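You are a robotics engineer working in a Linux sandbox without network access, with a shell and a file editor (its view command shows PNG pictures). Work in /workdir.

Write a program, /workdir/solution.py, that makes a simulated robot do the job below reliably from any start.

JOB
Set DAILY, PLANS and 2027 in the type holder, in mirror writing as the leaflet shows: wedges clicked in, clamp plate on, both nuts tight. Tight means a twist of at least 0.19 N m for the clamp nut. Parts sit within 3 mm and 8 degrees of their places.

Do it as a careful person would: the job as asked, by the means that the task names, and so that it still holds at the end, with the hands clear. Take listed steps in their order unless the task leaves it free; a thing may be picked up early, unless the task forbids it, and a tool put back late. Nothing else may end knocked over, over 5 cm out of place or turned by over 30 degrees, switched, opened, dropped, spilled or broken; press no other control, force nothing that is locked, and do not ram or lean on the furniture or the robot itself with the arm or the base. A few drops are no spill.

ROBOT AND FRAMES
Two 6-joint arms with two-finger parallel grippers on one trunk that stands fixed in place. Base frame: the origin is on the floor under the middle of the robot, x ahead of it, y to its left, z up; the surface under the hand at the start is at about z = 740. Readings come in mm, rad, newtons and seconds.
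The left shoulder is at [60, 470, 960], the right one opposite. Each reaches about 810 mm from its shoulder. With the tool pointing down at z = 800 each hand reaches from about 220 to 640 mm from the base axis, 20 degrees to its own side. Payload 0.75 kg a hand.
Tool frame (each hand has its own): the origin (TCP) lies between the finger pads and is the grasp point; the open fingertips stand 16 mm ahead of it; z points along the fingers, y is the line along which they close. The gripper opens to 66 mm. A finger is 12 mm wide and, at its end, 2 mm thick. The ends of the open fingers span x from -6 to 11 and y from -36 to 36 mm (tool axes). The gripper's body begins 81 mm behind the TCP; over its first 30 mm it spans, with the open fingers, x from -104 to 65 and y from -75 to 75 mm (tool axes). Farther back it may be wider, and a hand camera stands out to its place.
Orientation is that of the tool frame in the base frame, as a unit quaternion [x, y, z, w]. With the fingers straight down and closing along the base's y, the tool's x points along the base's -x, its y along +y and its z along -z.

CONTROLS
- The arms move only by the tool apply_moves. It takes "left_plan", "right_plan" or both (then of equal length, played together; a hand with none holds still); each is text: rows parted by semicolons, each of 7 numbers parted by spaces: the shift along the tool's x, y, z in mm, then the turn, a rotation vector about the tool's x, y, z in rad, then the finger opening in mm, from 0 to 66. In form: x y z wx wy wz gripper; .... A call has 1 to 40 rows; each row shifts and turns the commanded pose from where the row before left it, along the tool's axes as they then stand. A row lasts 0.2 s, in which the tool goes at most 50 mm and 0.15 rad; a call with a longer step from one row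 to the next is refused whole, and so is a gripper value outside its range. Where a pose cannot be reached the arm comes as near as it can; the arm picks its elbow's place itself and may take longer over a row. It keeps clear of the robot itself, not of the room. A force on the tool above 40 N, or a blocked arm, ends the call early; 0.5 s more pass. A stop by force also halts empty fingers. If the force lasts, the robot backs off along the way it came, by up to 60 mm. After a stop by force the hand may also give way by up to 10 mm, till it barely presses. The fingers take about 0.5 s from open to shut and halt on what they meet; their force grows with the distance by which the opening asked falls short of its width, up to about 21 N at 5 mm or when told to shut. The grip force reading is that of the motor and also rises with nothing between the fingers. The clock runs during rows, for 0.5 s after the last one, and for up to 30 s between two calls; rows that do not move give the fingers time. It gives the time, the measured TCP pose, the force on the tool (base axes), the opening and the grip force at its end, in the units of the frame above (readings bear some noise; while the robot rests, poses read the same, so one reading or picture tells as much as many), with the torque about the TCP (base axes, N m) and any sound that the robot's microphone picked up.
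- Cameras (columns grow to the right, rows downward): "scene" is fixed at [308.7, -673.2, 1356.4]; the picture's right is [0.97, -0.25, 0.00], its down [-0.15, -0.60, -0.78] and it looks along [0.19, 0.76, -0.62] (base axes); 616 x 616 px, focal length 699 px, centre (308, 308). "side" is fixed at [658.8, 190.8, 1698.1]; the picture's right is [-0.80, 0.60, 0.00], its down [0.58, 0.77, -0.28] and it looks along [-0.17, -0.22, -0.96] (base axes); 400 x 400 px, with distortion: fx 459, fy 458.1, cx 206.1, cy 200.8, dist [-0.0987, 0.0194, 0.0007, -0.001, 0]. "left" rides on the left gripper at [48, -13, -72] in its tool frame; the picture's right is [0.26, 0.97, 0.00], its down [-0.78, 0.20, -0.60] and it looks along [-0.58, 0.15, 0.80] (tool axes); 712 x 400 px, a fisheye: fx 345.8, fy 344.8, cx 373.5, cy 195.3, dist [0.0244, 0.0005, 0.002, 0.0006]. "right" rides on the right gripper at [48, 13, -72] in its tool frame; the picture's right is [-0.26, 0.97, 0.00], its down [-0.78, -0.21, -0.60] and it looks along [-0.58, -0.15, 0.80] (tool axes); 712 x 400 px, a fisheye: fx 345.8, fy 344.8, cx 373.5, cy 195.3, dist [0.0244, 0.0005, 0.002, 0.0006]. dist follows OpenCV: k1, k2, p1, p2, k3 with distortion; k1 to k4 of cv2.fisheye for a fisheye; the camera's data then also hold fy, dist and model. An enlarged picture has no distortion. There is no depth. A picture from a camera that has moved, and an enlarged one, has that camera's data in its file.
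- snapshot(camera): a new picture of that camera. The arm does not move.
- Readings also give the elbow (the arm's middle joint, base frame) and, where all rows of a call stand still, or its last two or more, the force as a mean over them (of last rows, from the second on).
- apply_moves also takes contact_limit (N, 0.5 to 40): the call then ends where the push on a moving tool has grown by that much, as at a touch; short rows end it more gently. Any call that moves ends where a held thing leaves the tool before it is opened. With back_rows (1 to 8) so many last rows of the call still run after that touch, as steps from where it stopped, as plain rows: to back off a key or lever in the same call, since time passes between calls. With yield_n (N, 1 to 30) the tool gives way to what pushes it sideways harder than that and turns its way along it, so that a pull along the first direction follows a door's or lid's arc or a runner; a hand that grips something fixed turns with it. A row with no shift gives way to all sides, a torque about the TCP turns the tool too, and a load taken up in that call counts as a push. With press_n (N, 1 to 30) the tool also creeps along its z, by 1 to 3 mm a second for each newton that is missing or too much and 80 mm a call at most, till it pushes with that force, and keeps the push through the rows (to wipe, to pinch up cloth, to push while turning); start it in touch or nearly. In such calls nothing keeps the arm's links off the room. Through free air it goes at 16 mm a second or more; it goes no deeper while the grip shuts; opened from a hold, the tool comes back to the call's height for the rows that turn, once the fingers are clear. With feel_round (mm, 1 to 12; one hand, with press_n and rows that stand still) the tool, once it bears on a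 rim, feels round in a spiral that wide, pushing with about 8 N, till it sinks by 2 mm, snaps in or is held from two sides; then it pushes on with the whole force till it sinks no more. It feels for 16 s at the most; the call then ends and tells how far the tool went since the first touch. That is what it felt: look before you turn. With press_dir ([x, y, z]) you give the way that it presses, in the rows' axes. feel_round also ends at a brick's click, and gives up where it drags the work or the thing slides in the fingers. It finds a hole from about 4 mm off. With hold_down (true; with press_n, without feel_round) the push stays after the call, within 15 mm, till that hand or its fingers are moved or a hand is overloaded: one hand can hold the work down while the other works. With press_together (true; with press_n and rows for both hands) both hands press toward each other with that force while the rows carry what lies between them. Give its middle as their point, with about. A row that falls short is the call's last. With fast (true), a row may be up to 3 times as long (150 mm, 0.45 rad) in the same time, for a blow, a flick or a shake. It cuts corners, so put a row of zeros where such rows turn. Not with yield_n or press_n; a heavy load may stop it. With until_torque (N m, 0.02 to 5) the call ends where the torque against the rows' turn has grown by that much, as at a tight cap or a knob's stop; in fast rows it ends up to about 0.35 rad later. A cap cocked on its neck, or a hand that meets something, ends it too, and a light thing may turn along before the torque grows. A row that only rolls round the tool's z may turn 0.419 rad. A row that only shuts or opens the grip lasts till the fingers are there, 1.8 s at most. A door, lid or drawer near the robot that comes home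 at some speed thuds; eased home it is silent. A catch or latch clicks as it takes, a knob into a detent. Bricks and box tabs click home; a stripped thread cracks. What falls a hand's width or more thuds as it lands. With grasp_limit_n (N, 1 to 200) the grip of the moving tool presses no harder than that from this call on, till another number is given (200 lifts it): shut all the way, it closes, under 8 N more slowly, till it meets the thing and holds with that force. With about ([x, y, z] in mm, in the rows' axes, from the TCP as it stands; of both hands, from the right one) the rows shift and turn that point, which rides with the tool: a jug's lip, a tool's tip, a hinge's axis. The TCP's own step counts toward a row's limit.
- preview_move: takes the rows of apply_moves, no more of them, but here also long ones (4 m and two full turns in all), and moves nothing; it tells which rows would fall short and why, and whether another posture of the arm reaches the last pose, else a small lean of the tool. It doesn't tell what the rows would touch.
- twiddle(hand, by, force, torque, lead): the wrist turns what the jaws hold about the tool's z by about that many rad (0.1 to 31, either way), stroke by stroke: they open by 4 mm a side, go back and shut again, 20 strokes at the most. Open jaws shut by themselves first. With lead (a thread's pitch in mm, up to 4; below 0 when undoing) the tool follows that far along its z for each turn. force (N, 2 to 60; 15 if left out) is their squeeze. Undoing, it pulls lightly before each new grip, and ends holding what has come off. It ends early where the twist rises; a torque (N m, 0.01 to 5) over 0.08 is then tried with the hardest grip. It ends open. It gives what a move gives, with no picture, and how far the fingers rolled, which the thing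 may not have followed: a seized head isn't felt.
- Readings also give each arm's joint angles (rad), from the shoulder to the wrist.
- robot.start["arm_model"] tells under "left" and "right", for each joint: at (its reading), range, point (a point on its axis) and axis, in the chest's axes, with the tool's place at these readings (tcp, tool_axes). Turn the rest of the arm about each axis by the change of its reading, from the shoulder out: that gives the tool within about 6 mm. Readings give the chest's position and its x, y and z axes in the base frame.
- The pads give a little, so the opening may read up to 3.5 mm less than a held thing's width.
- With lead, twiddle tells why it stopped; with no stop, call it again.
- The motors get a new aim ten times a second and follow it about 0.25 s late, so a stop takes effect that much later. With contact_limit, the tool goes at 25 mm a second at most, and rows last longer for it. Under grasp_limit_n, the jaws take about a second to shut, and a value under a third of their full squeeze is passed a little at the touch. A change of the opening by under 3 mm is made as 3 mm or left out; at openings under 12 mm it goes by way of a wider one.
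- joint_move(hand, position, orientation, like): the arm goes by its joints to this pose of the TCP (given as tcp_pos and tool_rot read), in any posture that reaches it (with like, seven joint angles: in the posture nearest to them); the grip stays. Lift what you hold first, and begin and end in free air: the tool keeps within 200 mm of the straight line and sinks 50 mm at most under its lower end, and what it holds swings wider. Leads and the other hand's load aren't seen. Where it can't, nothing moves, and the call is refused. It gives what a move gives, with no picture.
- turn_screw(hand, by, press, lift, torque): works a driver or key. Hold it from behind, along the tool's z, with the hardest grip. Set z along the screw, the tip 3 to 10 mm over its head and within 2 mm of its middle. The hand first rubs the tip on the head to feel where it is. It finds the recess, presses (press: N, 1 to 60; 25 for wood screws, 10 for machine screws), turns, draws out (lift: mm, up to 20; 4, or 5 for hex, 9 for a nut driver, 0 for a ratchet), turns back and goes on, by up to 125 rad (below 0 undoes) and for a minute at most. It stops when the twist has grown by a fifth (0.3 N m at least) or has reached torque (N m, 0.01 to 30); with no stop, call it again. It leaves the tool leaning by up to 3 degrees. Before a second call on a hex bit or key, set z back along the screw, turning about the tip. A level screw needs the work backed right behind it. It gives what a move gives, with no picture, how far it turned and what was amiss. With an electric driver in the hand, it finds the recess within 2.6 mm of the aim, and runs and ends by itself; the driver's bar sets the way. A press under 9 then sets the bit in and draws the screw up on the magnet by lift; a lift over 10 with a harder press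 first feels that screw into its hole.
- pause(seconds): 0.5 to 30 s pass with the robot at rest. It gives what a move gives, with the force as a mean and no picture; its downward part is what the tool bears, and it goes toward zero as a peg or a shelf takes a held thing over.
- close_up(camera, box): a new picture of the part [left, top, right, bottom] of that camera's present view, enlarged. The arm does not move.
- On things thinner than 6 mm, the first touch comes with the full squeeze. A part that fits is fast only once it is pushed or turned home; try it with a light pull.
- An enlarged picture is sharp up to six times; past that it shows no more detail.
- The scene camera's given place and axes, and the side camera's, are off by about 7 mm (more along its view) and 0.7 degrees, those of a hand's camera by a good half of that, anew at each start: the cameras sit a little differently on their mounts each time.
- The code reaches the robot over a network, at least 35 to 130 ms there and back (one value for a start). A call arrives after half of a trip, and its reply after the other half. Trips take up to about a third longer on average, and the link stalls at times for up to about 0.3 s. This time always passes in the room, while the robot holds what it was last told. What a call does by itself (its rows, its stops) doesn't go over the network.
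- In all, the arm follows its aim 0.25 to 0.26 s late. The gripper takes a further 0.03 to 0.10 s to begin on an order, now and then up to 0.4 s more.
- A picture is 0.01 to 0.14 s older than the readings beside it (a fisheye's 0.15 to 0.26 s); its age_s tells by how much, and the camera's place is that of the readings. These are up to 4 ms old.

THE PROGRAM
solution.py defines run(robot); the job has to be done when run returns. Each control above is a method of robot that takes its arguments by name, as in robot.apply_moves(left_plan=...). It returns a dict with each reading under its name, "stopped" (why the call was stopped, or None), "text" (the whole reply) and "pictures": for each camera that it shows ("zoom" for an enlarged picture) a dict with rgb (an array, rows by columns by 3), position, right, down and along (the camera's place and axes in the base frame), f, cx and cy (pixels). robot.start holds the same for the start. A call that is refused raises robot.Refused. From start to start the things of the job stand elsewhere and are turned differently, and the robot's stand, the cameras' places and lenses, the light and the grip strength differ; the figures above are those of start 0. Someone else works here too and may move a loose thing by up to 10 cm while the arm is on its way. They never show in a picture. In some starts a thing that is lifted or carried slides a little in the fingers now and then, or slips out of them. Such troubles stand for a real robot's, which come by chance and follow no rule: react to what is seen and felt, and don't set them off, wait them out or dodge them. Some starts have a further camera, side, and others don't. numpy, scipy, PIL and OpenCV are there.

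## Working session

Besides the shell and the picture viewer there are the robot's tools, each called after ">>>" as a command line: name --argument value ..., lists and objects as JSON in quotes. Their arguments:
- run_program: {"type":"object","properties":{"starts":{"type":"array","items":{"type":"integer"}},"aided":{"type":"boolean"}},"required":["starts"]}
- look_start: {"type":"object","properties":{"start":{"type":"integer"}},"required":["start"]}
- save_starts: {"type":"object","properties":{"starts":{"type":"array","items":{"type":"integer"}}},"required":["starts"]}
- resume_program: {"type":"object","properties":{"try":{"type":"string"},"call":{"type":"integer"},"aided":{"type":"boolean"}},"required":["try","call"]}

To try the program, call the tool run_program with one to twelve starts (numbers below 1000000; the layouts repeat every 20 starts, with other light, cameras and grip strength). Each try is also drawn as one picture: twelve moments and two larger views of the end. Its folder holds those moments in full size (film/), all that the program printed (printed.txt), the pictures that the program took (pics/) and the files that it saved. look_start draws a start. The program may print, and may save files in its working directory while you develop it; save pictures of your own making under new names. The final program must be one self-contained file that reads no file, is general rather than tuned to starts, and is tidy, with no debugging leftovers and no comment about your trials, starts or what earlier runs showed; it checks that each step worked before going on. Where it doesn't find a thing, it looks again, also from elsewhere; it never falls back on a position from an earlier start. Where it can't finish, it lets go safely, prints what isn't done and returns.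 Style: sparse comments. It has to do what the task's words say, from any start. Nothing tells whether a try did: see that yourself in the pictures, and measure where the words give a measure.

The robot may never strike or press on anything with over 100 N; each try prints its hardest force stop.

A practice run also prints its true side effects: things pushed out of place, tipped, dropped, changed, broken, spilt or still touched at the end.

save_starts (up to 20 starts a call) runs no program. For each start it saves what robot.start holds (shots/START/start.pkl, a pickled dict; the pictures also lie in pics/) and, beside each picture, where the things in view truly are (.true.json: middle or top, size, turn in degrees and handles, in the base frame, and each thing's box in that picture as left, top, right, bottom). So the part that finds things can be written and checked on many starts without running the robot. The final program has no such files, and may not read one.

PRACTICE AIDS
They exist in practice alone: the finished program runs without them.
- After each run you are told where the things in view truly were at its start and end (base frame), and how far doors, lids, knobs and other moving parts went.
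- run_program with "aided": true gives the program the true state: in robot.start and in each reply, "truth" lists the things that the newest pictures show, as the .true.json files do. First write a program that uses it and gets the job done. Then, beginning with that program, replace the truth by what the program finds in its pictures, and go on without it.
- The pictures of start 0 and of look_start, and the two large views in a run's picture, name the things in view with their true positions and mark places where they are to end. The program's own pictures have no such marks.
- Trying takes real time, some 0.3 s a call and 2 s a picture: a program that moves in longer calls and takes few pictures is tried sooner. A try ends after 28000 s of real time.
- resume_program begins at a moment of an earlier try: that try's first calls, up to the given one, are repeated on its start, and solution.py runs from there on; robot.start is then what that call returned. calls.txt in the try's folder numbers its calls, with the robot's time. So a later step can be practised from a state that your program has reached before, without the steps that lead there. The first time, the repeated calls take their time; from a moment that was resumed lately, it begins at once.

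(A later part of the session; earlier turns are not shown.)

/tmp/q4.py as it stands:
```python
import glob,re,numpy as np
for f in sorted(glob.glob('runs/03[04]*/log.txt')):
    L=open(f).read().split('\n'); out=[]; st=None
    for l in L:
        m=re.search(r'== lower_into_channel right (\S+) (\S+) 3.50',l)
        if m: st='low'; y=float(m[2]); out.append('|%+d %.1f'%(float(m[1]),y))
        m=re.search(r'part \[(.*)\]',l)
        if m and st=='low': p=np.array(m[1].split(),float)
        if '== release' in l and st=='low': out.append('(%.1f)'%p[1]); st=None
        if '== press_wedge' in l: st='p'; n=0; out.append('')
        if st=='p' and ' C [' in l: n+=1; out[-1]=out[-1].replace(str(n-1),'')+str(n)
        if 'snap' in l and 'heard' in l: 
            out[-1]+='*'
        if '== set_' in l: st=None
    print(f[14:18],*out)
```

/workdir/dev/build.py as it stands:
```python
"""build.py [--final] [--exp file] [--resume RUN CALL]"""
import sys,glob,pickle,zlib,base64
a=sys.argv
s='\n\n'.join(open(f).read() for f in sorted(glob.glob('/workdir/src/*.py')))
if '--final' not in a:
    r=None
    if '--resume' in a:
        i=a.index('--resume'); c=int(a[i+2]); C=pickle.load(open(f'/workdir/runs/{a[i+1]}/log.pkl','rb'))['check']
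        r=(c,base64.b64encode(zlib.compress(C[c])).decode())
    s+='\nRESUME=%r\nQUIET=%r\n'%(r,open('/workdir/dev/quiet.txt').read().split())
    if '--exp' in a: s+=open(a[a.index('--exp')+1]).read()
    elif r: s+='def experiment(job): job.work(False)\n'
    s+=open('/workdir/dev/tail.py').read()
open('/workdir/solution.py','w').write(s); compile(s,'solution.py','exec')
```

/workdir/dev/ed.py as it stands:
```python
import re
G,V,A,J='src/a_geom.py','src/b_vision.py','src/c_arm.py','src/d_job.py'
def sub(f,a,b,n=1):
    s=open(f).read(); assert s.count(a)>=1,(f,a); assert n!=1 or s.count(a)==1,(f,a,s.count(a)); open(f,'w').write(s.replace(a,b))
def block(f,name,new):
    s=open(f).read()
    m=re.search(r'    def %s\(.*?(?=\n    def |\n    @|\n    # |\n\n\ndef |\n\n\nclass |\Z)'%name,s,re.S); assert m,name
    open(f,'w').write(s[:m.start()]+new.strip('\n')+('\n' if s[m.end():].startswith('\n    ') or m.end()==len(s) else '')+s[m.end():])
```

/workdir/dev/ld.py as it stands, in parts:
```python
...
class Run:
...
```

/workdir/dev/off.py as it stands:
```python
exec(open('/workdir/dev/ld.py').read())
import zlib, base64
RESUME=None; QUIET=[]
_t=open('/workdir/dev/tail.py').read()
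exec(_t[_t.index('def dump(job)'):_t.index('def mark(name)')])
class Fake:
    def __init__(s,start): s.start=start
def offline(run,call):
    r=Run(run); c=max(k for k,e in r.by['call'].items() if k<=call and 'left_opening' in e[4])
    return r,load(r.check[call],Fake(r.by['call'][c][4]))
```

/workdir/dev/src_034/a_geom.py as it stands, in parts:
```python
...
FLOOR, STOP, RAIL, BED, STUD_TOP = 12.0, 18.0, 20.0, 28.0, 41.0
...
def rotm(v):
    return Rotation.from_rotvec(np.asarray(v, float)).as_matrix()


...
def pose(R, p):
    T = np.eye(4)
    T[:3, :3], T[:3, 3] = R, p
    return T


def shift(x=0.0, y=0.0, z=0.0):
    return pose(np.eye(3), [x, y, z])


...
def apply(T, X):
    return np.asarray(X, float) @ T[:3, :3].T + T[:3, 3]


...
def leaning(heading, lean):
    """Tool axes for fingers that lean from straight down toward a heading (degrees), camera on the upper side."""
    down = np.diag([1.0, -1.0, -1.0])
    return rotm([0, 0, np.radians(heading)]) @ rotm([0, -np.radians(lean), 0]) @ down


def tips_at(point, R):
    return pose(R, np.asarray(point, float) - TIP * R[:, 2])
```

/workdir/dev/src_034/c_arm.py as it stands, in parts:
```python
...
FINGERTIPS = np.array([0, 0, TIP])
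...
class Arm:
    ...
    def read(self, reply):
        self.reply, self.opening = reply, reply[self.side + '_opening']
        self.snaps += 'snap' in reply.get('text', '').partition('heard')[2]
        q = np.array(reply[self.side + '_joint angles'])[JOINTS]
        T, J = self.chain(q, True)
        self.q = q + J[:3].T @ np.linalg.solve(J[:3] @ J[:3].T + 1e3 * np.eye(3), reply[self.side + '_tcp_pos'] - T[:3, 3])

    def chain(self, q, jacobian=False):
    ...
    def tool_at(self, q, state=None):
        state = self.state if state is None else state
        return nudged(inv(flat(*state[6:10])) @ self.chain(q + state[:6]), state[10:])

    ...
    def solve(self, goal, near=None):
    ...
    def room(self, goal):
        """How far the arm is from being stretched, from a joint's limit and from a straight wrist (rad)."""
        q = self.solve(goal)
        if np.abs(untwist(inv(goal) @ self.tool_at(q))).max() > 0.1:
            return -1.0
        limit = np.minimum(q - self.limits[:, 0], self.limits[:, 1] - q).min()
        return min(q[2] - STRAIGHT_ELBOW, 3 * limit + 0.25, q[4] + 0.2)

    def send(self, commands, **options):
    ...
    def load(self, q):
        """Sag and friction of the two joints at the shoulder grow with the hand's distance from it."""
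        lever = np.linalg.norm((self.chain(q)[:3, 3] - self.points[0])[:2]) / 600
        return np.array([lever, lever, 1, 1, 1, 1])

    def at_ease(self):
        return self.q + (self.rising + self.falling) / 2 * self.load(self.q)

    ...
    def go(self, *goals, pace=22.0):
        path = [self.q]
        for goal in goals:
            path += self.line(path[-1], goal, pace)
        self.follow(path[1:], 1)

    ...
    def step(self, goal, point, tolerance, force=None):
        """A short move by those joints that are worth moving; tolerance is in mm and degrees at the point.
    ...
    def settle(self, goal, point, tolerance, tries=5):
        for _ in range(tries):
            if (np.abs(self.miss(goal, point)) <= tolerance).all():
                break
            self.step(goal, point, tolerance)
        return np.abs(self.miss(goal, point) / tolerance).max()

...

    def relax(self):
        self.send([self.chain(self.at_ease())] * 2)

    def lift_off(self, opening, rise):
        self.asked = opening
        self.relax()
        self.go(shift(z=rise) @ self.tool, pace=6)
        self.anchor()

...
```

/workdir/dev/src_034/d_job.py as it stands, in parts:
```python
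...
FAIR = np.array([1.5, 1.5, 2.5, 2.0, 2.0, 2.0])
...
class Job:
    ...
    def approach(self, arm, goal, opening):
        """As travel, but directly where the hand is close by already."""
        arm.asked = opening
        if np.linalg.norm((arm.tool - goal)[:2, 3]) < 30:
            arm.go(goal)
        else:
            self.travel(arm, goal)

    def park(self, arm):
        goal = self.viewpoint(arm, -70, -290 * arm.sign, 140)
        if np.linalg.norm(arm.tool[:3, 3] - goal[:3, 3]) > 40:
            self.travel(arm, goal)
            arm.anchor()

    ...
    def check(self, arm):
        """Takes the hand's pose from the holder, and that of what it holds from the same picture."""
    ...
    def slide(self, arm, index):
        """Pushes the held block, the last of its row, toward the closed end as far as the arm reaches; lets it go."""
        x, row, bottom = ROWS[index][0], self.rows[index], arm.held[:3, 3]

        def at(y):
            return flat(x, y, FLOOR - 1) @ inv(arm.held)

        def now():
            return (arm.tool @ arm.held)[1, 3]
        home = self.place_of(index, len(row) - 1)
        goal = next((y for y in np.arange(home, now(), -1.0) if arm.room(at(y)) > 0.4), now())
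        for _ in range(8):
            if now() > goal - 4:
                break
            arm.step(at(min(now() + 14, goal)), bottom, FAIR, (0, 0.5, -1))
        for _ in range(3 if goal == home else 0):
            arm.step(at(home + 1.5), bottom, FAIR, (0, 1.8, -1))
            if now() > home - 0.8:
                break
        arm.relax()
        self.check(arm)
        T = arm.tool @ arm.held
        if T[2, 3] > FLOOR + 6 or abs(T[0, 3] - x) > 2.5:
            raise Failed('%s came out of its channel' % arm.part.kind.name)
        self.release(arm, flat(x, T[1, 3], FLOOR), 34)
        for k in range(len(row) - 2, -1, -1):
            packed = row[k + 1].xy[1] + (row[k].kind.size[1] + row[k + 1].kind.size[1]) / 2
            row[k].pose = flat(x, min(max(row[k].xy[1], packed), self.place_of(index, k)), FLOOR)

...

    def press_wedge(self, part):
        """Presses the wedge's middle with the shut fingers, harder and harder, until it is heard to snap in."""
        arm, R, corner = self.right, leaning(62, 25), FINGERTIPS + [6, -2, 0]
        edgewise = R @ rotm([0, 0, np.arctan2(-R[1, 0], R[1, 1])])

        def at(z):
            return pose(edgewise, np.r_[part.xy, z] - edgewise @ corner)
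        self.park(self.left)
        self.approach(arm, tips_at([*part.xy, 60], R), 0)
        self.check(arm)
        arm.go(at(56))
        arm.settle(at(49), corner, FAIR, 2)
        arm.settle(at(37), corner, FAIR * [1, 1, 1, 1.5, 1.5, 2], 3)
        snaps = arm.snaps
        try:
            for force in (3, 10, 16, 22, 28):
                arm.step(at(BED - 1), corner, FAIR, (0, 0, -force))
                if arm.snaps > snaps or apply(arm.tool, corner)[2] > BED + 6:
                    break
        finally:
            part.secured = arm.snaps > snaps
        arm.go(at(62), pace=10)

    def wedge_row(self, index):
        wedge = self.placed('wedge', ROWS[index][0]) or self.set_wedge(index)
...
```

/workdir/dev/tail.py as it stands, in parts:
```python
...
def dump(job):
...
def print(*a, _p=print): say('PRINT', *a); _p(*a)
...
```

```bash
cd /workdir && cat > /tmp/q5.py <<'E'
exec(open('/workdir/dev/off.py').read())
import re
rows=[]
for d in sorted(glob.glob('runs/03[04]*')):
    r=Run(os.path.basename(d)); L=open(d+'/log.txt').read().split('\n')
    for i,l in enumerate(L):
        if '== press_wedge' in l:
            c=int(l.split()[0]); j=next(k for k in range(i+1,len(L)) if '==' in L[k]); e=int(L[j].split()[0])
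            _,job=offline(os.path.basename(d),c) if 0 else (None,None)
            job=load(r.check[e],Fake(r.by['call'][max(k for k,v in r.by['call'].items() if k<=e and 'left_opening' in v[4])][4])); arm=job.right
            P=[]; snap=0
            for k in range(c+1,e+1):
                f=r.by['follow'].get(k)
                if f and not f[3]['free']:
                    P.append(apply(arm.tool_at(f[3]['q']),FINGERTIPS+[6,-2,0]))
                    if 'snap' in r.by['call'][k][4]['text']: snap=len(P)
            if len(P)>1:
                x=min((45,0,-45),key=lambda x:abs(x-P[1][0])); rows.append((d[-4:],x,snap,np.array(P)-[x,0,0]))
pickle.dump(rows,open('/tmp/w.pkl','wb'))
for x in (45,0,-45):
    for ok in (1,0):
        R=[r for r in rows if r[1]==x and bool(r[2])==ok]
        if R:
            A=np.array([r[3][0] for r in R]); B=np.array([r[3][1] for r in R]); print(x,ok,len(R),'first',A.mean(0),A.std(0),'second',B.mean(0),B.std(0),'last',np.mean([r[3][-1] for r in R],0))
R=sorted([r for r in rows if r[1]<40],key=lambda r:r[3][0][1])
print('by y',' '.join('%.1f:%d'%(r[3][0][1],r[2]) for r in R))
R=sorted(R,key=lambda r:r[3][0][0])
print('by x',' '.join('%.1f:%d'%(r[3][0][0],r[2]) for r in R))
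E
python3 /tmp/q5.py
```

```text
45 1 22 first [  0.4 -31.9  29.6] [0.7 0.4 0.4] second [ -0.2 -32.4  28.5] [0.6 0.5 0.5] last [ -0.2 -32.5  28.2]
45 0 1 first [  0.4 -31.1  29.4] [0.0 0.0 0.0] second [ -1.0 -31.1  28.6] [0.0 0.0 0.0] last [ -2.3 -31.9  28.3]
0 1 22 first [  0.1 -31.8  29.4] [0.6 0.6 0.4] second [ -0.7 -32.2  28.3] [0.6 0.7 0.5] last [ -0.6 -32.4  28.0]
0 0 11 first [  0.2 -31.5  29.5] [0.6 0.3 0.4] second [ -1.1 -31.8  28.6] [0.6 0.3 0.4] last [ -1.9 -32.5  28.5]
-45 1 22 first [  0.1 -32.0  29.1] [0.6 0.4 0.3] second [ -0.7 -32.6  28.1] [0.7 0.5 0.4] last [ -0.6 -32.9  27.6]
-45 0 27 first [  0.0 -31.9  29.0] [0.5 0.5 0.4] second [ -1.3 -32.2  28.2] [0.5 0.7 0.4] last [ -1.8 -32.9  28.1]
by y -33.2:0 -33.0:5 -32.8:2 -32.8:0 -32.7:3 -32.7:0 -32.6:2 -32.5:2 -32.5:3 -32.5:4 -32.5:2 -32.4:2 -32.4:3 -32.3:2 -32.3:3 -32.3:4 -32.3:2 -32.2:3 -32.2:0 -32.2:0 -32.2:0 -32.1:0 -32.1:2 -32.1:3 -32.1:2 -32.1:0 -32.1:2 -32.0:3 -32.0:0 -32.0:2 -32.0:4 -32.0:0 -31.9:0 -31.9:2 -31.9:2 -31.9:5 -31.9:0 -31.9:0 -31.9:0 -31.9:0 -31.9:0 -31.9:0 -31.8:3 -31.8:3 -31.8:3 -31.8:0 -31.8:0 -31.8:0 -31.8:0 -31.7:2 -31.7:0 -31.7:2 -31.7:3 -31.7:0 -31.7:0 -31.7:0 -31.7:2 -31.6:2 -31.6:3 -31.6:0 -31.6:2 -31.5:0 -31.5:3 -31.4:0 -31.4:0 -31.4:2 -31.4:0 -31.4:2 -31.3:0 -31.3:2 -31.2:2 -31.2:5 -31.2:0 -31.2:0 -31.2:0 -31.1:0 -31.0:0 -31.0:0 -30.9:2 -30.8:0 -30.6:5 -30.5:3
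by x -1.5:2 -1.5:2 -1.1:0 -1.1:2 -0.9:0 -0.9:2 -0.7:0 -0.6:2 -0.6:2 -0.5:0 -0.5:0 -0.5:3 -0.5:2 -0.4:2 -0.4:0 -0.4:0 -0.3:0 -0.3:0 -0.3:0 -0.2:0 -0.2:4 -0.2:2 -0.2:2 -0.2:0 -0.1:5 -0.1:0 -0.1:2 -0.1:2 -0.1:0 -0.0:0 -0.0:2 -0.0:0 0.0:0 0.0:0 0.0:0 0.0:2 0.0:0 0.0:0 0.0:2 0.1:3 0.1:2 0.1:2 0.2:0 0.2:2 0.2:0 0.2:0 0.3:0 0.3:2 0.3:3 0.3:4 0.3:0 0.3:3 0.4:3 0.4:3 0.4:0 0.4:2 0.4:0 0.5:5 0.5:5 0.5:2 0.5:0 0.5:0 0.6:3 0.6:0 0.6:3 0.6:0 0.6:0 0.6:3 0.6:3 0.7:2 0.7:2 0.7:0 0.7:3 0.8:0 0.9:3 0.9:0 0.9:3 1.0:3 1.0:5 1.0:4 1.0:0 1.4:0
```

```bash
cd /workdir && cat > /tmp/q6.py <<'E'
exec(open('/workdir/dev/off.py').read())
for name in ('034_start1015','034_start1018','034_start1019','034_start1022'):
    r=Run(name); c=sorted(r.check)[60]; r,job=offline(name,c); arm=job.right
    for h,l in ((62,25),(90,20),(90,25),(90,30)):
        R=leaning(h,l); E=R@rotm([0,0,np.arctan2(-R[1,0],R[1,1])]); out=[]
        for x in (45,0,-45):
            T=tips_at([x,-32,28],E); out.append('%.2f/%.2f q4 %.2f q5 %.2f clr %.1f'%(arm.room(T),arm.room(shift(z=32)@T),*arm.solve(T)[4:],0))
        print(name[-4:],h,l,' | '.join(out))
E
python3 /tmp/q6.py | sed 's/ clr 0.0//g'
```

```text
1015 62 25 0.82/0.81 q4 0.75 q5 0.52 | 0.82/0.89 q4 0.62 q5 0.56 | 0.72/0.79 q4 0.52 q5 0.62
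1015 90 20 0.42/0.39 q4 1.15 q5 0.57 | 0.80/0.78 q4 0.96 q5 0.56 | 1.03/1.03 q4 0.83 q5 0.57
1015 90 25 0.57/0.55 q4 1.03 q5 0.48 | 0.89/0.88 q4 0.87 q5 0.45 | 0.94/1.00 q4 0.74 q5 0.45
1015 90 30 0.68/0.67 q4 0.94 q5 0.37 | 0.97/0.96 q4 0.79 q5 0.32 | 0.87/0.93 q4 0.67 q5 0.29
1018 62 25 0.87/0.86 q4 0.81 q5 0.58 | 0.88/0.95 q4 0.68 q5 0.61 | 0.78/0.85 q4 0.58 q5 0.68
1018 90 20 0.50/0.48 q4 1.19 q5 0.61 | 0.85/0.83 q4 1.02 q5 0.61 | 1.08/1.07 q4 0.89 q5 0.62
1018 90 25 0.63/0.62 q4 1.08 q5 0.52 | 0.94/0.92 q4 0.93 q5 0.50 | 1.00/1.07 q4 0.80 q5 0.50
1018 90 30 0.73/0.72 q4 1.00 q5 0.41 | 1.01/1.00 q4 0.85 q5 0.37 | 0.94/0.99 q4 0.74 q5 0.34
1019 62 25 0.89/0.88 q4 0.75 q5 0.50 | 0.82/0.89 q4 0.62 q5 0.53 | 0.72/0.79 q4 0.52 q5 0.58
1019 90 20 0.54/0.51 q4 1.13 q5 0.54 | 0.87/0.85 q4 0.96 q5 0.53 | 1.03/1.09 q4 0.83 q5 0.54
1019 90 25 0.66/0.64 q4 1.03 q5 0.44 | 0.95/0.94 q4 0.87 q5 0.42 | 0.95/1.01 q4 0.75 q5 0.41
1019 90 30 0.75/0.74 q4 0.95 q5 0.33 | 1.00/1.02 q4 0.80 q5 0.28 | 0.89/0.94 q4 0.69 q5 0.25
1022 62 25 0.85/0.84 q4 0.74 q5 0.52 | 0.82/0.88 q4 0.62 q5 0.56 | 0.72/0.79 q4 0.52 q5 0.63
1022 90 20 0.48/0.45 q4 1.13 q5 0.55 | 0.83/0.81 q4 0.95 q5 0.55 | 1.02/1.04 q4 0.82 q5 0.57
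1022 90 25 0.61/0.60 q4 1.01 q5 0.46 | 0.92/0.91 q4 0.85 q5 0.44 | 0.93/0.99 q4 0.73 q5 0.44
1022 90 30 0.72/0.71 q4 0.92 q5 0.35 | 0.98/0.99 q4 0.78 q5 0.31 | 0.86/0.92 q4 0.66 q5 0.28
```

```bash
cd /workdir && cat > /tmp/ed5.py <<'E'
exec(open('dev/ed.py').read())
sub(J,"""        arm.relax()
        self.check(arm)
""","""        arm.step(at(now()), bottom, FAIR, (0, 0, -1.5))
        self.check(arm)
""")
sub(A,"""    def relax(self):
        self.send([self.chain(self.at_ease())] * 2)

    def lift_off(self, opening, rise):
        self.asked = opening
        self.relax()
""","""    def lift_off(self, opening, rise):
        self.asked = opening
        self.send([self.chain(self.at_ease())] * 2)
""")
block(J,'press_wedge','''
    def press_wedge(self, part):
        """Lays the edge of the shut fingers across the wedge's middle and presses until it is heard to snap in."""
        arm, R, edge = self.right, leaning(90, 27), FINGERTIPS + [0, -2, 0]
        edgewise = R @ rotm([0, 0, -np.pi / 2])

        def at(z):
            return pose(edgewise, np.r_[part.xy, z] - edgewise @ edge)
        self.park(self.left)
        self.approach(arm, tips_at([*part.xy, 60], R), 0)
        self.check(arm)
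        arm.go(at(56))
        arm.settle(at(49), edge, FAIR, 2)
        arm.settle(at(37), edge, FAIR * [1, 1, 1, 1.5, 0.5, 2], 3)
        snaps = arm.snaps
        try:
            for force in (3, 10, 16, 22, 28):
                arm.step(at(BED - 1), edge, FAIR, (0, 0, -force))
                if arm.snaps > snaps or apply(arm.tool, edge)[2] > BED + 6:
                    break
        finally:
            part.secured = arm.snaps > snaps
        arm.go(at(62), pace=10)
''')
E
python3 /tmp/ed5.py; cat > dev/unused.py <<'E'
import ast,re,glob
s='\n\n'.join(open(f).read() for f in sorted(glob.glob('/workdir/src/*.py'))); t=ast.parse(s)
names=set()
for n in ast.walk(t):
    if isinstance(n,(ast.FunctionDef,ast.ClassDef)): names.add(n.name)
    if isinstance(n,ast.Name) and isinstance(n.ctx,ast.Store): names.add(n.id)
    if isinstance(n,ast.Attribute) and isinstance(n.ctx,ast.Store): names.add(n.attr)
    if isinstance(n,ast.alias): names.add(n.asname or n.name)
    if isinstance(n,ast.arg): names.add(n.arg)
print('once:',[n for n in sorted(names) if len(re.findall(r'\b%s\b'%re.escape(n),s))==1])
for f in ast.walk(t):
    if isinstance(f,ast.FunctionDef):
        st={n.id for n in ast.walk(f) if isinstance(n,ast.Name) and isinstance(n.ctx,ast.Store)}|{a.arg for a in f.args.args}
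        ld={n.id for n in ast.walk(f) if isinstance(n,ast.Name) and isinstance(n.ctx,ast.Load)}
        if st-ld-{'_','self'}: print(f.name,st-ld-{'_','self'})
print('long lines',sum(len(l)>120 for l in s.split('\n')),max(map(len,s.split('\n'))))
E
python3 dev/unused.py; python3 dev/build.py; cp /tmp/q4.py dev/wedges.py
```

```text
once: []
long lines 24 133
```

>>> run_program --starts '[1024,1025,1026,1027,1028,1029,1030,1031,1032,1033,1034,1035]'

```text
start 1024: the program ran to its end; ended at 1430 s after 891 calls; force stops 0; side effects: none; picture: runs/035_start1024/film.png
truly, at the start (base frame, mm): type holder middle [485.0, 0.0, 769.0], turned -90.0 degrees; letter y block middle [440.0, -208.0, 764.0], turned -90.0 degrees; letter l block middle [440.0, 266.0, 764.0], turned -90.0 degrees; letter i block middle [505.0, -324.0, 764.0], turned -90.0 degrees; letter a block middle [505.0, 150.0, 764.0], turned -90.0 degrees; letter d block middle [440.0, -324.0, 764.0], turned -90.0 degrees; letter s block middle [440.0, 150.0, 764.0], turned -90.0 degrees; letter n block middle [505.0, -208.0, 764.0], turned -90.0 degrees; letter a block middle [505.0, 266.0, 764.0], turned -90.0 degrees; letter l block middle [440.0, -150.0, 764.0], turned -90.0 degrees; letter p block middle [440.0, 324.0, 764.0], turned -90.0 degrees; figure seven block middle [505.0, -266.0, 764.0], turned -90.0 degrees; figure two block middle [505.0, 208.0, 764.0], turned -90.0 degrees; figure zero block middle [440.0, -266.0, 764.0], turned -90.0 degrees; figure two block middle [440.0, 208.0, 764.0], turned -90.0 degrees; clamp plate middle [606.0, 220.0, 757.0], turned 0.0 degrees
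truly, at the end (base frame, mm): type holder middle [483.0, 2.0, 769.0], turned -91.0 degrees; letter y block middle [528.0, 72.0, 776.0], turned -90.0 degrees; letter l block middle [483.0, 13.0, 776.0], turned -91.0 degrees; letter i block middle [528.0, 32.0, 776.0], turned -90.0 degrees; letter a block middle [528.0, 12.0, 776.0], turned -91.0 degrees; letter d block middle [528.0, -8.0, 776.0], turned -91.0 degrees; letter s block middle [483.0, 72.0, 776.0], turned -91.0 degrees; letter n block middle [483.0, 52.0, 776.0], turned -91.0 degrees; letter a block middle [483.0, 33.0, 776.0], turned -91.0 degrees; letter l block middle [528.0, 52.0, 776.0], turned -90.0 degrees; letter p block middle [483.0, -7.0, 776.0], turned -91.0 degrees; figure seven block middle [439.0, 70.0, 776.0], turned -90.0 degrees; figure two block middle [438.0, 45.0, 776.0], turned -91.0 degrees; figure zero block middle [438.0, 20.0, 776.0], turned -91.0 degrees; figure two block middle [438.0, -5.0, 776.0], turned -91.0 degrees; clamp plate middle [482.0, -54.0, 785.0], turned -90.0 degrees
calls 891 real 2053 cpu 41

start 1025: the program ran to its end; ended at 1344 s after 805 calls; force stops 0; side effects: none; picture: runs/035_start1025/film.png
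truly, at the start (base frame, mm): type holder middle [485.0, 0.0, 769.0], turned -90.0 degrees; letter y block middle [440.0, -208.0, 764.0], turned -90.0 degrees; letter l block middle [440.0, 266.0, 764.0], turned -90.0 degrees; letter i block middle [505.0, -324.0, 764.0], turned -90.0 degrees; letter a block middle [505.0, 150.0, 764.0], turned -90.0 degrees; letter d block middle [440.0, -324.0, 764.0], turned -90.0 degrees; letter s block middle [440.0, 150.0, 764.0], turned -90.0 degrees; letter n block middle [505.0, -208.0, 764.0], turned -90.0 degrees; letter a block middle [505.0, 266.0, 764.0], turned -90.0 degrees; letter l block middle [440.0, -150.0, 764.0], turned -90.0 degrees; letter p block middle [440.0, 324.0, 764.0], turned -90.0 degrees; figure seven block middle [505.0, -266.0, 764.0], turned -90.0 degrees; figure two block middle [505.0, 208.0, 764.0], turned -90.0 degrees; figure zero block middle [440.0, -266.0, 764.0], turned -90.0 degrees; figure two block middle [440.0, 208.0, 764.0], turned -90.0 degrees; clamp plate middle [606.0, 220.0, 757.0], turned 0.0 degrees
truly, at the end (base frame, mm): type holder middle [484.0, 2.0, 769.0], turned -91.0 degrees; letter y block middle [530.0, 72.0, 776.0], turned -91.0 degrees; letter l block middle [483.0, 12.0, 776.0], turned -91.0 degrees; letter i block middle [529.0, 32.0, 776.0], turned -91.0 degrees; letter a block middle [529.0, 12.0, 776.0], turned -91.0 degrees; letter d block middle [529.0, -8.0, 776.0], turned -91.0 degrees; letter s block middle [485.0, 72.0, 776.0], turned -91.0 degrees; letter n block middle [484.0, 52.0, 776.0], turned -91.0 degrees; letter a block middle [484.0, 32.0, 776.0], turned -91.0 degrees; letter l block middle [529.0, 52.0, 776.0], turned -91.0 degrees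; letter p block middle [484.0, -8.0, 776.0], turned -91.0 degrees; figure seven block middle [439.0, 70.0, 776.0], turned -91.0 degrees; figure two block middle [439.0, -5.0, 776.0], turned -90.0 degrees; figure zero block middle [439.0, 20.0, 776.0], turned -90.0 degrees; figure two block middle [439.0, 45.0, 776.0], turned -91.0 degrees; clamp plate middle [482.0, -54.0, 785.0], turned -91.0 degrees
calls 805 real 2022 cpu 37

start 1026: the program ran to its end; ended at 1355 s after 815 calls; force stops 0; side effects: none; picture: runs/035_start1026/film.png
truly, at the start (base frame, mm): type holder middle [485.0, 0.0, 769.0], turned -90.0 degrees; letter y block middle [440.0, -208.0, 764.0], turned -90.0 degrees; letter l block middle [440.0, 266.0, 764.0], turned -90.0 degrees; letter i block middle [505.0, -324.0, 764.0], turned -90.0 degrees; letter a block middle [505.0, 150.0, 764.0], turned -90.0 degrees; letter d block middle [440.0, -324.0, 764.0], turned -90.0 degrees; letter s block middle [440.0, 150.0, 764.0], turned -90.0 degrees; letter n block middle [505.0, -208.0, 764.0], turned -90.0 degrees; letter a block middle [505.0, 266.0, 764.0], turned -90.0 degrees; letter l block middle [440.0, -150.0, 764.0], turned -90.0 degrees; letter p block middle [440.0, 324.0, 764.0], turned -90.0 degrees; figure seven block middle [505.0, -266.0, 764.0], turned -90.0 degrees; figure two block middle [505.0, 208.0, 764.0], turned -90.0 degrees; figure zero block middle [440.0, -266.0, 764.0], turned -90.0 degrees; figure two block middle [440.0, 208.0, 764.0], turned -90.0 degrees; clamp plate middle [606.0, 220.0, 757.0], turned 0.0 degrees
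truly, at the end (base frame, mm): type holder middle [484.0, 2.0, 769.0], turned -90.0 degrees; letter y block middle [530.0, 71.0, 776.0], turned -90.0 degrees; letter l block middle [484.0, 12.0, 776.0], turned -91.0 degrees; letter i block middle [529.0, 31.0, 776.0], turned -90.0 degrees; letter a block middle [529.0, 11.0, 776.0], turned -90.0 degrees; letter d block middle [529.0, -8.0, 776.0], turned -91.0 degrees; letter s block middle [484.0, 72.0, 776.0], turned -91.0 degrees; letter n block middle [484.0, 52.0, 776.0], turned -91.0 degrees; letter a block middle [484.0, 32.0, 776.0], turned -91.0 degrees; letter l block middle [530.0, 51.0, 776.0], turned -90.0 degrees; letter p block middle [483.0, -8.0, 776.0], turned -91.0 degrees; figure seven block middle [439.0, 69.0, 776.0], turned -90.0 degrees; figure two block middle [439.0, 44.0, 776.0], turned -91.0 degrees; figure zero block middle [439.0, 20.0, 776.0], turned -91.0 degrees; figure two block middle [439.0, -5.0, 776.0], turned -91.0 degrees; clamp plate middle [484.0, -56.0, 785.0], turned -91.0 degrees
Trouble: S is not where it was
calls 815 real 1982 cpu 42

start 1027: the program ran to its end; ended at 1356 s after 844 calls; force stops 0; side effects: none; picture: runs/035_start1027/film.png
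truly, at the start (base frame, mm): type holder middle [485.0, 0.0, 769.0], turned -90.0 degrees; letter y block middle [440.0, -208.0, 764.0], turned -90.0 degrees; letter l block middle [440.0, 266.0, 764.0], turned -90.0 degrees; letter i block middle [505.0, -324.0, 764.0], turned -90.0 degrees; letter a block middle [505.0, 150.0, 764.0], turned -90.0 degrees; letter d block middle [440.0, -324.0, 764.0], turned -90.0 degrees; letter s block middle [440.0, 150.0, 764.0], turned -90.0 degrees; letter n block middle [505.0, -208.0, 764.0], turned -90.0 degrees; letter a block middle [505.0, 266.0, 764.0], turned -90.0 degrees; letter l block middle [440.0, -150.0, 764.0], turned -90.0 degrees; letter p block middle [440.0, 324.0, 764.0], turned -90.0 degrees; figure seven block middle [505.0, -266.0, 764.0], turned -90.0 degrees; figure two block middle [505.0, 208.0, 764.0], turned -90.0 degrees; figure zero block middle [440.0, -266.0, 764.0], turned -90.0 degrees; figure two block middle [440.0, 208.0, 764.0], turned -90.0 degrees; clamp plate middle [606.0, 220.0, 757.0], turned 0.0 degrees
truly, at the end (base frame, mm): type holder middle [483.0, 0.0, 769.0], turned -91.0 degrees; letter y block middle [529.0, 69.0, 776.0], turned -91.0 degrees; letter l block middle [483.0, 10.0, 776.0], turned -91.0 degrees; letter i block middle [528.0, 30.0, 776.0], turned -91.0 degrees; letter a block middle [528.0, 10.0, 776.0], turned -91.0 degrees; letter d block middle [528.0, -10.0, 776.0], turned -91.0 degrees; letter s block middle [484.0, 70.0, 776.0], turned -91.0 degrees; letter n block middle [483.0, 50.0, 776.0], turned -91.0 degrees; letter a block middle [483.0, 30.0, 776.0], turned -91.0 degrees; letter l block middle [528.0, 49.0, 776.0], turned -91.0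 degrees; letter p block middle [483.0, -10.0, 776.0], turned -91.0 degrees; figure seven block middle [439.0, 68.0, 776.0], turned -91.0 degrees; figure two block middle [438.0, -6.0, 776.0], turned -91.0 degrees; figure zero block middle [438.0, 18.0, 776.0], turned -91.0 degrees; figure two block middle [438.0, 43.0, 776.0], turned -91.0 degrees; clamp plate middle [481.0, -57.0, 785.0], turned -91.0 degrees
calls 844 real 1984 cpu 39

start 1028: the program ran to its end; ended at 1335 s after 844 calls; force stops 0; side effects: none; picture: runs/035_start1028/film.png
truly, at the start (base frame, mm): type holder middle [485.0, 0.0, 769.0], turned -90.0 degrees; letter y block middle [440.0, -208.0, 764.0], turned -90.0 degrees; letter l block middle [440.0, 266.0, 764.0], turned -90.0 degrees; letter i block middle [505.0, -324.0, 764.0], turned -90.0 degrees; letter a block middle [505.0, 150.0, 764.0], turned -90.0 degrees; letter d block middle [440.0, -324.0, 764.0], turned -90.0 degrees; letter s block middle [440.0, 150.0, 764.0], turned -90.0 degrees; letter n block middle [505.0, -208.0, 764.0], turned -90.0 degrees; letter a block middle [505.0, 266.0, 764.0], turned -90.0 degrees; letter l block middle [440.0, -150.0, 764.0], turned -90.0 degrees; letter p block middle [440.0, 324.0, 764.0], turned -90.0 degrees; figure seven block middle [505.0, -266.0, 764.0], turned -90.0 degrees; figure two block middle [505.0, 208.0, 764.0], turned -90.0 degrees; figure zero block middle [440.0, -266.0, 764.0], turned -90.0 degrees; figure two block middle [440.0, 208.0, 764.0], turned -90.0 degrees; clamp plate middle [606.0, 220.0, 757.0], turned 0.0 degrees
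truly, at the end (base frame, mm): type holder middle [484.0, 2.0, 769.0], turned -90.0 degrees; letter y block middle [530.0, 72.0, 776.0], turned -90.0 degrees; letter l block middle [484.0, 12.0, 776.0], turned -90.0 degrees; letter i block middle [529.0, 32.0, 776.0], turned -90.0 degrees; letter a block middle [529.0, 12.0, 776.0], turned -90.0 degrees; letter d block middle [530.0, -8.0, 776.0], turned -90.0 degrees; letter s block middle [485.0, 72.0, 776.0], turned -90.0 degrees; letter n block middle [485.0, 52.0, 776.0], turned -90.0 degrees; letter a block middle [484.0, 32.0, 776.0], turned -90.0 degrees; letter l block middle [530.0, 52.0, 776.0], turned -90.0 degrees; letter p block middle [484.0, -8.0, 776.0], turned -90.0 degrees; figure seven block middle [440.0, 70.0, 776.0], turned -90.0 degrees; figure two block middle [439.0, 45.0, 776.0], turned -90.0 degrees; figure zero block middle [440.0, 20.0, 776.0], turned -90.0 degrees; figure two block middle [439.0, -5.0, 776.0], turned -90.0 degrees; clamp plate middle [484.0, -55.0, 785.0], turned -90.0 degrees
calls 844 real 1955 cpu 38

start 1029: the program ran to its end; ended at 1375 s after 804 calls; force stops 0; side effects: none; picture: runs/035_start1029/film.png
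truly, at the start (base frame, mm): type holder middle [479.0, 3.0, 769.0], turned -90.0 degrees; letter y block middle [432.0, -205.0, 764.0], turned -90.0 degrees; letter l block middle [436.0, 269.0, 764.0], turned -90.0 degrees; letter i block middle [496.0, -321.0, 764.0], turned -90.0 degrees; letter a block middle [500.0, 153.0, 764.0], turned -90.0 degrees; letter d block middle [431.0, -321.0, 764.0], turned -90.0 degrees; letter s block middle [435.0, 153.0, 764.0], turned -90.0 degrees; letter n block middle [497.0, -205.0, 764.0], turned -90.0 degrees; letter a block middle [501.0, 269.0, 764.0], turned -90.0 degrees; letter l block middle [433.0, -147.0, 764.0], turned -90.0 degrees; letter p block middle [437.0, 327.0, 764.0], turned -90.0 degrees; figure seven block middle [497.0, -263.0, 764.0], turned -90.0 degrees; figure two block middle [501.0, 211.0, 764.0], turned -90.0 degrees; figure zero block middle [432.0, -263.0, 764.0], turned -90.0 degrees; figure two block middle [436.0, 211.0, 764.0], turned -90.0 degrees; clamp plate middle [602.0, 222.0, 757.0], turned 0.0 degrees
truly, at the end (base frame, mm): type holder middle [478.0, 4.0, 769.0], turned -91.0 degrees; letter y block middle [524.0, 73.0, 776.0], turned -91.0 degrees; letter l block middle [478.0, 14.0, 776.0], turned -91.0 degrees; letter i block middle [523.0, 33.0, 776.0], turned -91.0 degrees; letter a block middle [523.0, 14.0, 776.0], turned -91.0 degrees; letter d block middle [523.0, -6.0, 776.0], turned -91.0 degrees; letter s block middle [479.0, 74.0, 776.0], turned -91.0 degrees; letter n block middle [479.0, 54.0, 776.0], turned -91.0 degrees; letter a block middle [478.0, 34.0, 776.0], turned -91.0 degrees; letter l block middle [524.0, 53.0, 776.0], turned -91.0 degrees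; letter p block middle [478.0, -5.0, 776.0], turned -91.0 degrees; figure seven block middle [434.0, 73.0, 776.0], turned -91.0 degrees; figure two block middle [433.0, -2.0, 776.0], turned -91.0 degrees; figure zero block middle [433.0, 23.0, 776.0], turned -91.0 degrees; figure two block middle [433.0, 48.0, 776.0], turned -91.0 degrees; clamp plate middle [477.0, -53.0, 785.0], turned -91.0 degrees
calls 804 real 2014 cpu 37

start 1030: the program ran to its end; ended at 1303 s after 786 calls; force stops 0; side effects: none; picture: runs/035_start1030/film.png
truly, at the start (base frame, mm): type holder middle [483.0, -5.0, 769.0], turned -91.0 degrees; letter y block middle [436.0, -212.0, 764.0], turned -91.0 degrees; letter l block middle [441.0, 262.0, 764.0], turned -91.0 degrees; letter i block middle [499.0, -329.0, 764.0], turned -91.0 degrees; letter a block middle [505.0, 145.0, 764.0], turned -91.0 degrees; letter d block middle [434.0, -328.0, 764.0], turned -91.0 degrees; letter s block middle [440.0, 146.0, 764.0], turned -91.0 degrees; letter n block middle [501.0, -213.0, 764.0], turned -91.0 degrees; letter a block middle [506.0, 261.0, 764.0], turned -91.0 degrees; letter l block middle [436.0, -154.0, 764.0], turned -91.0 degrees; letter p block middle [442.0, 320.0, 764.0], turned -91.0 degrees; figure seven block middle [500.0, -271.0, 764.0], turned -91.0 degrees; figure two block middle [505.0, 203.0, 764.0], turned -91.0 degrees; figure zero block middle [435.0, -270.0, 764.0], turned -91.0 degrees; figure two block middle [440.0, 204.0, 764.0], turned -91.0 degrees; clamp plate middle [606.0, 214.0, 757.0], turned -1.0 degrees
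truly, at the end (base frame, mm): type holder middle [480.0, -6.0, 769.0], turned -92.0 degrees; letter y block middle [528.0, 63.0, 776.0], turned -92.0 degrees; letter l block middle [480.0, 5.0, 776.0], turned -92.0 degrees; letter i block middle [526.0, 23.0, 776.0], turned -92.0 degrees; letter a block middle [525.0, 3.0, 776.0], turned -92.0 degrees; letter d block middle [525.0, -17.0, 776.0], turned -92.0 degrees; letter s block middle [483.0, 64.0, 776.0], turned -92.0 degrees; letter n block middle [482.0, 45.0, 776.0], turned -92.0 degrees; letter a block middle [482.0, 25.0, 776.0], turned -92.0 degrees; letter l block middle [527.0, 43.0, 776.0], turned -92.0 degrees; letter p block middle [479.0, -15.0, 776.0], turned -92.0 degrees; figure seven block middle [438.0, 64.0, 776.0], turned -92.0 degrees; figure two block middle [435.0, -11.0, 776.0], turned -92.0 degrees; figure zero block middle [436.0, 14.0, 776.0], turned -92.0 degrees; figure two block middle [437.0, 39.0, 776.0], turned -92.0 degrees; clamp plate middle [478.0, -62.0, 785.0], turned -92.0 degrees
calls 786 real 1985 cpu 36

start 1031: the program ran to its end; ended at 1318 s after 782 calls; force stops 0; side effects: none; picture: runs/035_start1031/film.png
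truly, at the start (base frame, mm): type holder middle [479.0, -5.0, 769.0], turned -90.0 degrees; letter y block middle [432.0, -213.0, 764.0], turned -90.0 degrees; letter l block middle [435.0, 261.0, 764.0], turned -90.0 degrees; letter i block middle [497.0, -329.0, 764.0], turned -90.0 degrees; letter a block middle [500.0, 145.0, 764.0], turned -90.0 degrees; letter d block middle [432.0, -329.0, 764.0], turned -90.0 degrees; letter s block middle [435.0, 145.0, 764.0], turned -90.0 degrees; letter n block middle [497.0, -213.0, 764.0], turned -90.0 degrees; letter a block middle [500.0, 261.0, 764.0], turned -90.0 degrees; letter l block middle [433.0, -155.0, 764.0], turned -90.0 degrees; letter p block middle [436.0, 319.0, 764.0], turned -90.0 degrees; figure seven block middle [497.0, -271.0, 764.0], turned -90.0 degrees; figure two block middle [500.0, 203.0, 764.0], turned -90.0 degrees; figure zero block middle [432.0, -271.0, 764.0], turned -90.0 degrees; figure two block middle [435.0, 203.0, 764.0], turned -90.0 degrees; clamp plate middle [601.0, 214.0, 757.0], turned 0.0 degrees
truly, at the end (base frame, mm): type holder middle [478.0, -4.0, 769.0], turned -91.0 degrees; letter y block middle [524.0, 66.0, 776.0], turned -91.0 degrees; letter l block middle [478.0, 7.0, 776.0], turned -91.0 degrees; letter i block middle [524.0, 26.0, 776.0], turned -91.0 degrees; letter a block middle [523.0, 6.0, 776.0], turned -91.0 degrees; letter d block middle [523.0, -14.0, 776.0], turned -91.0 degrees; letter s block middle [479.0, 66.0, 776.0], turned -91.0 degrees; letter n block middle [479.0, 46.0, 776.0], turned -91.0 degrees; letter a block middle [478.0, 27.0, 776.0], turned -91.0 degrees; letter l block middle [524.0, 46.0, 776.0], turned -91.0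 degrees; letter p block middle [478.0, -13.0, 776.0], turned -91.0 degrees; figure seven block middle [434.0, 65.0, 776.0], turned -91.0 degrees; figure two block middle [433.0, 40.0, 776.0], turned -91.0 degrees; figure zero block middle [433.0, 15.0, 776.0], turned -91.0 degrees; figure two block middle [433.0, -10.0, 776.0], turned -91.0 degrees; clamp plate middle [476.0, -60.0, 785.0], turned -91.0 degrees
calls 782 real 2008 cpu 36

start 1032: the program ran to its end; ended at 1383 s after 851 calls; force stops 0; side effects: none; picture: runs/035_start1032/film.png
truly, at the start (base frame, mm): type holder middle [480.0, -11.0, 769.0], turned -89.0 degrees; letter y block middle [437.0, -220.0, 764.0], turned -89.0 degrees; letter l block middle [432.0, 254.0, 764.0], turned -89.0 degrees; letter i block middle [503.0, -335.0, 764.0], turned -89.0 degrees; letter a block middle [498.0, 139.0, 764.0], turned -89.0 degrees; letter d block middle [438.0, -336.0, 764.0], turned -89.0 degrees; letter s block middle [433.0, 138.0, 764.0], turned -89.0 degrees; letter n block middle [502.0, -219.0, 764.0], turned -89.0 degrees; letter a block middle [497.0, 255.0, 764.0], turned -89.0 degrees; letter l block middle [436.0, -162.0, 764.0], turned -89.0 degrees; letter p block middle [431.0, 312.0, 764.0], turned -89.0 degrees; figure seven block middle [502.0, -277.0, 764.0], turned -89.0 degrees; figure two block middle [498.0, 197.0, 764.0], turned -89.0 degrees; figure zero block middle [437.0, -278.0, 764.0], turned -89.0 degrees; figure two block middle [433.0, 196.0, 764.0], turned -89.0 degrees; clamp plate middle [598.0, 210.0, 757.0], turned 1.0 degrees
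truly, at the end (base frame, mm): type holder middle [478.0, -10.0, 769.0], turned -90.0 degrees; letter y block middle [524.0, 60.0, 776.0], turned -90.0 degrees; letter l block middle [479.0, 1.0, 776.0], turned -90.0 degrees; letter i block middle [523.0, 21.0, 776.0], turned -90.0 degrees; letter a block middle [524.0, 1.0, 776.0], turned -90.0 degrees; letter d block middle [524.0, -19.0, 776.0], turned -90.0 degrees; letter s block middle [479.0, 61.0, 776.0], turned -90.0 degrees; letter n block middle [479.0, 41.0, 776.0], turned -90.0 degrees; letter a block middle [478.0, 21.0, 776.0], turned -90.0 degrees; letter l block middle [524.0, 40.0, 776.0], turned -90.0 degrees; letter p block middle [478.0, -19.0, 776.0], turned -90.0 degrees; figure seven block middle [434.0, 58.0, 776.0], turned -90.0 degrees; figure two block middle [433.0, 33.0, 776.0], turned -90.0 degrees; figure zero block middle [434.0, 8.0, 776.0], turned -90.0 degrees; figure two block middle [433.0, -17.0, 776.0], turned -90.0 degrees; clamp plate middle [478.0, -66.0, 785.0], turned -90.0 degrees
Trouble: stopped in row 5 (right hand): the held thing left the tool; the commanded pose is now the measured one
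calls 851 real 2046 cpu 42

start 1033: the program ran to its end; ended at 1321 s after 788 calls; force stops 0; side effects: none; picture: runs/035_start1033/film.png
truly, at the start (base frame, mm): type holder middle [475.0, -5.0, 769.0], turned -89.0 degrees; letter y block middle [433.0, -214.0, 764.0], turned -89.0 degrees; letter l block middle [427.0, 260.0, 764.0], turned -89.0 degrees; letter i block middle [499.0, -329.0, 764.0], turned -89.0 degrees; letter a block middle [494.0, 145.0, 764.0], turned -89.0 degrees; letter d block middle [434.0, -330.0, 764.0], turned -89.0 degrees; letter s block middle [429.0, 144.0, 764.0], turned -89.0 degrees; letter n block middle [498.0, -213.0, 764.0], turned -89.0 degrees; letter a block middle [492.0, 261.0, 764.0], turned -89.0 degrees; letter l block middle [432.0, -156.0, 764.0], turned -89.0 degrees; letter p block middle [426.0, 318.0, 764.0], turned -89.0 degrees; figure seven block middle [499.0, -271.0, 764.0], turned -89.0 degrees; figure two block middle [493.0, 203.0, 764.0], turned -89.0 degrees; figure zero block middle [434.0, -272.0, 764.0], turned -89.0 degrees; figure two block middle [428.0, 202.0, 764.0], turned -89.0 degrees; clamp plate middle [594.0, 216.0, 757.0], turned 1.0 degrees
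truly, at the end (base frame, mm): type holder middle [474.0, -4.0, 769.0], turned -90.0 degrees; letter y block middle [519.0, 66.0, 776.0], turned -90.0 degrees; letter l block middle [474.0, 7.0, 776.0], turned -90.0 degrees; letter i block middle [519.0, 27.0, 776.0], turned -90.0 degrees; letter a block middle [518.0, 7.0, 776.0], turned -90.0 degrees; letter d block middle [519.0, -13.0, 776.0], turned -90.0 degrees; letter s block middle [474.0, 66.0, 776.0], turned -90.0 degrees; letter n block middle [474.0, 46.0, 776.0], turned -90.0 degrees; letter a block middle [473.0, 27.0, 776.0], turned -90.0 degrees; letter l block middle [519.0, 46.0, 776.0], turned -90.0 degrees; letter p block middle [474.0, -13.0, 776.0], turned -90.0 degrees; figure seven block middle [429.0, 64.0, 776.0], turned -90.0 degrees; figure two block middle [429.0, 39.0, 776.0], turned -90.0 degrees; figure zero block middle [429.0, 14.0, 776.0], turned -90.0 degrees; figure two block middle [429.0, -11.0, 776.0], turned -90.0 degrees; clamp plate middle [474.0, -60.0, 785.0], turned -90.0 degrees
calls 788 real 1996 cpu 36

start 1034: the program ran to its end; ended at 1307 s after 777 calls; force stops 0; side effects: none; picture: runs/035_start1034/film.png
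truly, at the start (base frame, mm): type holder middle [481.0, -13.0, 769.0], turned -89.0 degrees; letter y block middle [441.0, -222.0, 764.0], turned -89.0 degrees; letter l block middle [430.0, 252.0, 764.0], turned -89.0 degrees; letter i block middle [509.0, -336.0, 764.0], turned -89.0 degrees; letter a block middle [498.0, 138.0, 764.0], turned -89.0 degrees; letter d block middle [444.0, -338.0, 764.0], turned -89.0 degrees; letter s block middle [433.0, 136.0, 764.0], turned -89.0 degrees; letter n block middle [506.0, -220.0, 764.0], turned -89.0 degrees; letter a block middle [495.0, 254.0, 764.0], turned -89.0 degrees; letter l block middle [440.0, -164.0, 764.0], turned -89.0 degrees; letter p block middle [429.0, 310.0, 764.0], turned -89.0 degrees; figure seven block middle [507.0, -278.0, 764.0], turned -89.0 degrees; figure two block middle [496.0, 196.0, 764.0], turned -89.0 degrees; figure zero block middle [442.0, -280.0, 764.0], turned -89.0 degrees; figure two block middle [431.0, 194.0, 764.0], turned -89.0 degrees; clamp plate middle [597.0, 210.0, 757.0], turned 1.0 degrees
truly, at the end (base frame, mm): type holder middle [480.0, -12.0, 769.0], turned -89.0 degrees; letter y block middle [524.0, 58.0, 776.0], turned -89.0 degrees; letter l block middle [479.0, -2.0, 776.0], turned -89.0 degrees; letter i block middle [525.0, 19.0, 776.0], turned -89.0 degrees; letter a block middle [525.0, -1.0, 776.0], turned -89.0 degrees; letter d block middle [525.0, -21.0, 776.0], turned -89.0 degrees; letter s block middle [479.0, 58.0, 776.0], turned -89.0 degrees; letter n block middle [480.0, 38.0, 776.0], turned -89.0 degrees; letter a block middle [480.0, 18.0, 776.0], turned -89.0 degrees; letter l block middle [525.0, 39.0, 776.0], turned -89.0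 degrees; letter p block middle [479.0, -22.0, 776.0], turned -90.0 degrees; figure seven block middle [434.0, 55.0, 776.0], turned -89.0 degrees; figure two block middle [434.0, 30.0, 776.0], turned -89.0 degrees; figure zero block middle [434.0, 5.0, 776.0], turned -89.0 degrees; figure two block middle [435.0, -20.0, 776.0], turned -89.0 degrees; clamp plate middle [480.0, -69.0, 785.0], turned -89.0 degrees
calls 777 real 1949 cpu 35

start 1035: the program ran to its end; ended at 1459 s after 853 calls; force stops 0; side effects: none; picture: runs/035_start1035/film.png
truly, at the start (base frame, mm): type holder middle [485.0, 0.0, 769.0], turned -90.0 degrees; letter y block middle [440.0, -208.0, 764.0], turned -90.0 degrees; letter l block middle [440.0, 266.0, 764.0], turned -90.0 degrees; letter i block middle [505.0, -324.0, 764.0], turned -90.0 degrees; letter a block middle [505.0, 150.0, 764.0], turned -90.0 degrees; letter d block middle [440.0, -324.0, 764.0], turned -90.0 degrees; letter s block middle [440.0, 150.0, 764.0], turned -90.0 degrees; letter n block middle [505.0, -208.0, 764.0], turned -90.0 degrees; letter a block middle [505.0, 266.0, 764.0], turned -90.0 degrees; letter l block middle [440.0, -150.0, 764.0], turned -90.0 degrees; letter p block middle [440.0, 324.0, 764.0], turned -90.0 degrees; figure seven block middle [505.0, -266.0, 764.0], turned -90.0 degrees; figure two block middle [505.0, 208.0, 764.0], turned -90.0 degrees; figure zero block middle [440.0, -266.0, 764.0], turned -90.0 degrees; figure two block middle [440.0, 208.0, 764.0], turned -90.0 degrees; clamp plate middle [606.0, 220.0, 757.0], turned 0.0 degrees
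truly, at the end (base frame, mm): type holder middle [483.0, 2.0, 769.0], turned -91.0 degrees; letter y block middle [529.0, 71.0, 776.0], turned -91.0 degrees; letter l block middle [483.0, 12.0, 776.0], turned -90.0 degrees; letter i block middle [528.0, 32.0, 776.0], turned -91.0 degrees; letter a block middle [528.0, 12.0, 776.0], turned -91.0 degrees; letter d block middle [528.0, -8.0, 776.0], turned -91.0 degrees; letter s block middle [484.0, 72.0, 776.0], turned -90.0 degrees; letter n block middle [484.0, 52.0, 776.0], turned -90.0 degrees; letter a block middle [484.0, 32.0, 776.0], turned -90.0 degrees; letter l block middle [529.0, 51.0, 776.0], turned -91.0 degrees; letter p block middle [483.0, -8.0, 776.0], turned -90.0 degrees; figure seven block middle [439.0, 70.0, 776.0], turned -90.0 degrees; figure two block middle [439.0, 45.0, 776.0], turned -90.0 degrees; figure zero block middle [438.0, 20.0, 776.0], turned -90.0 degrees; figure two block middle [438.0, -5.0, 776.0], turned -90.0 degrees; clamp plate middle [482.0, -55.0, 785.0], turned -91.0 degrees
Trouble: wedge is not where it was
calls 853 real 2058 cpu 43
```

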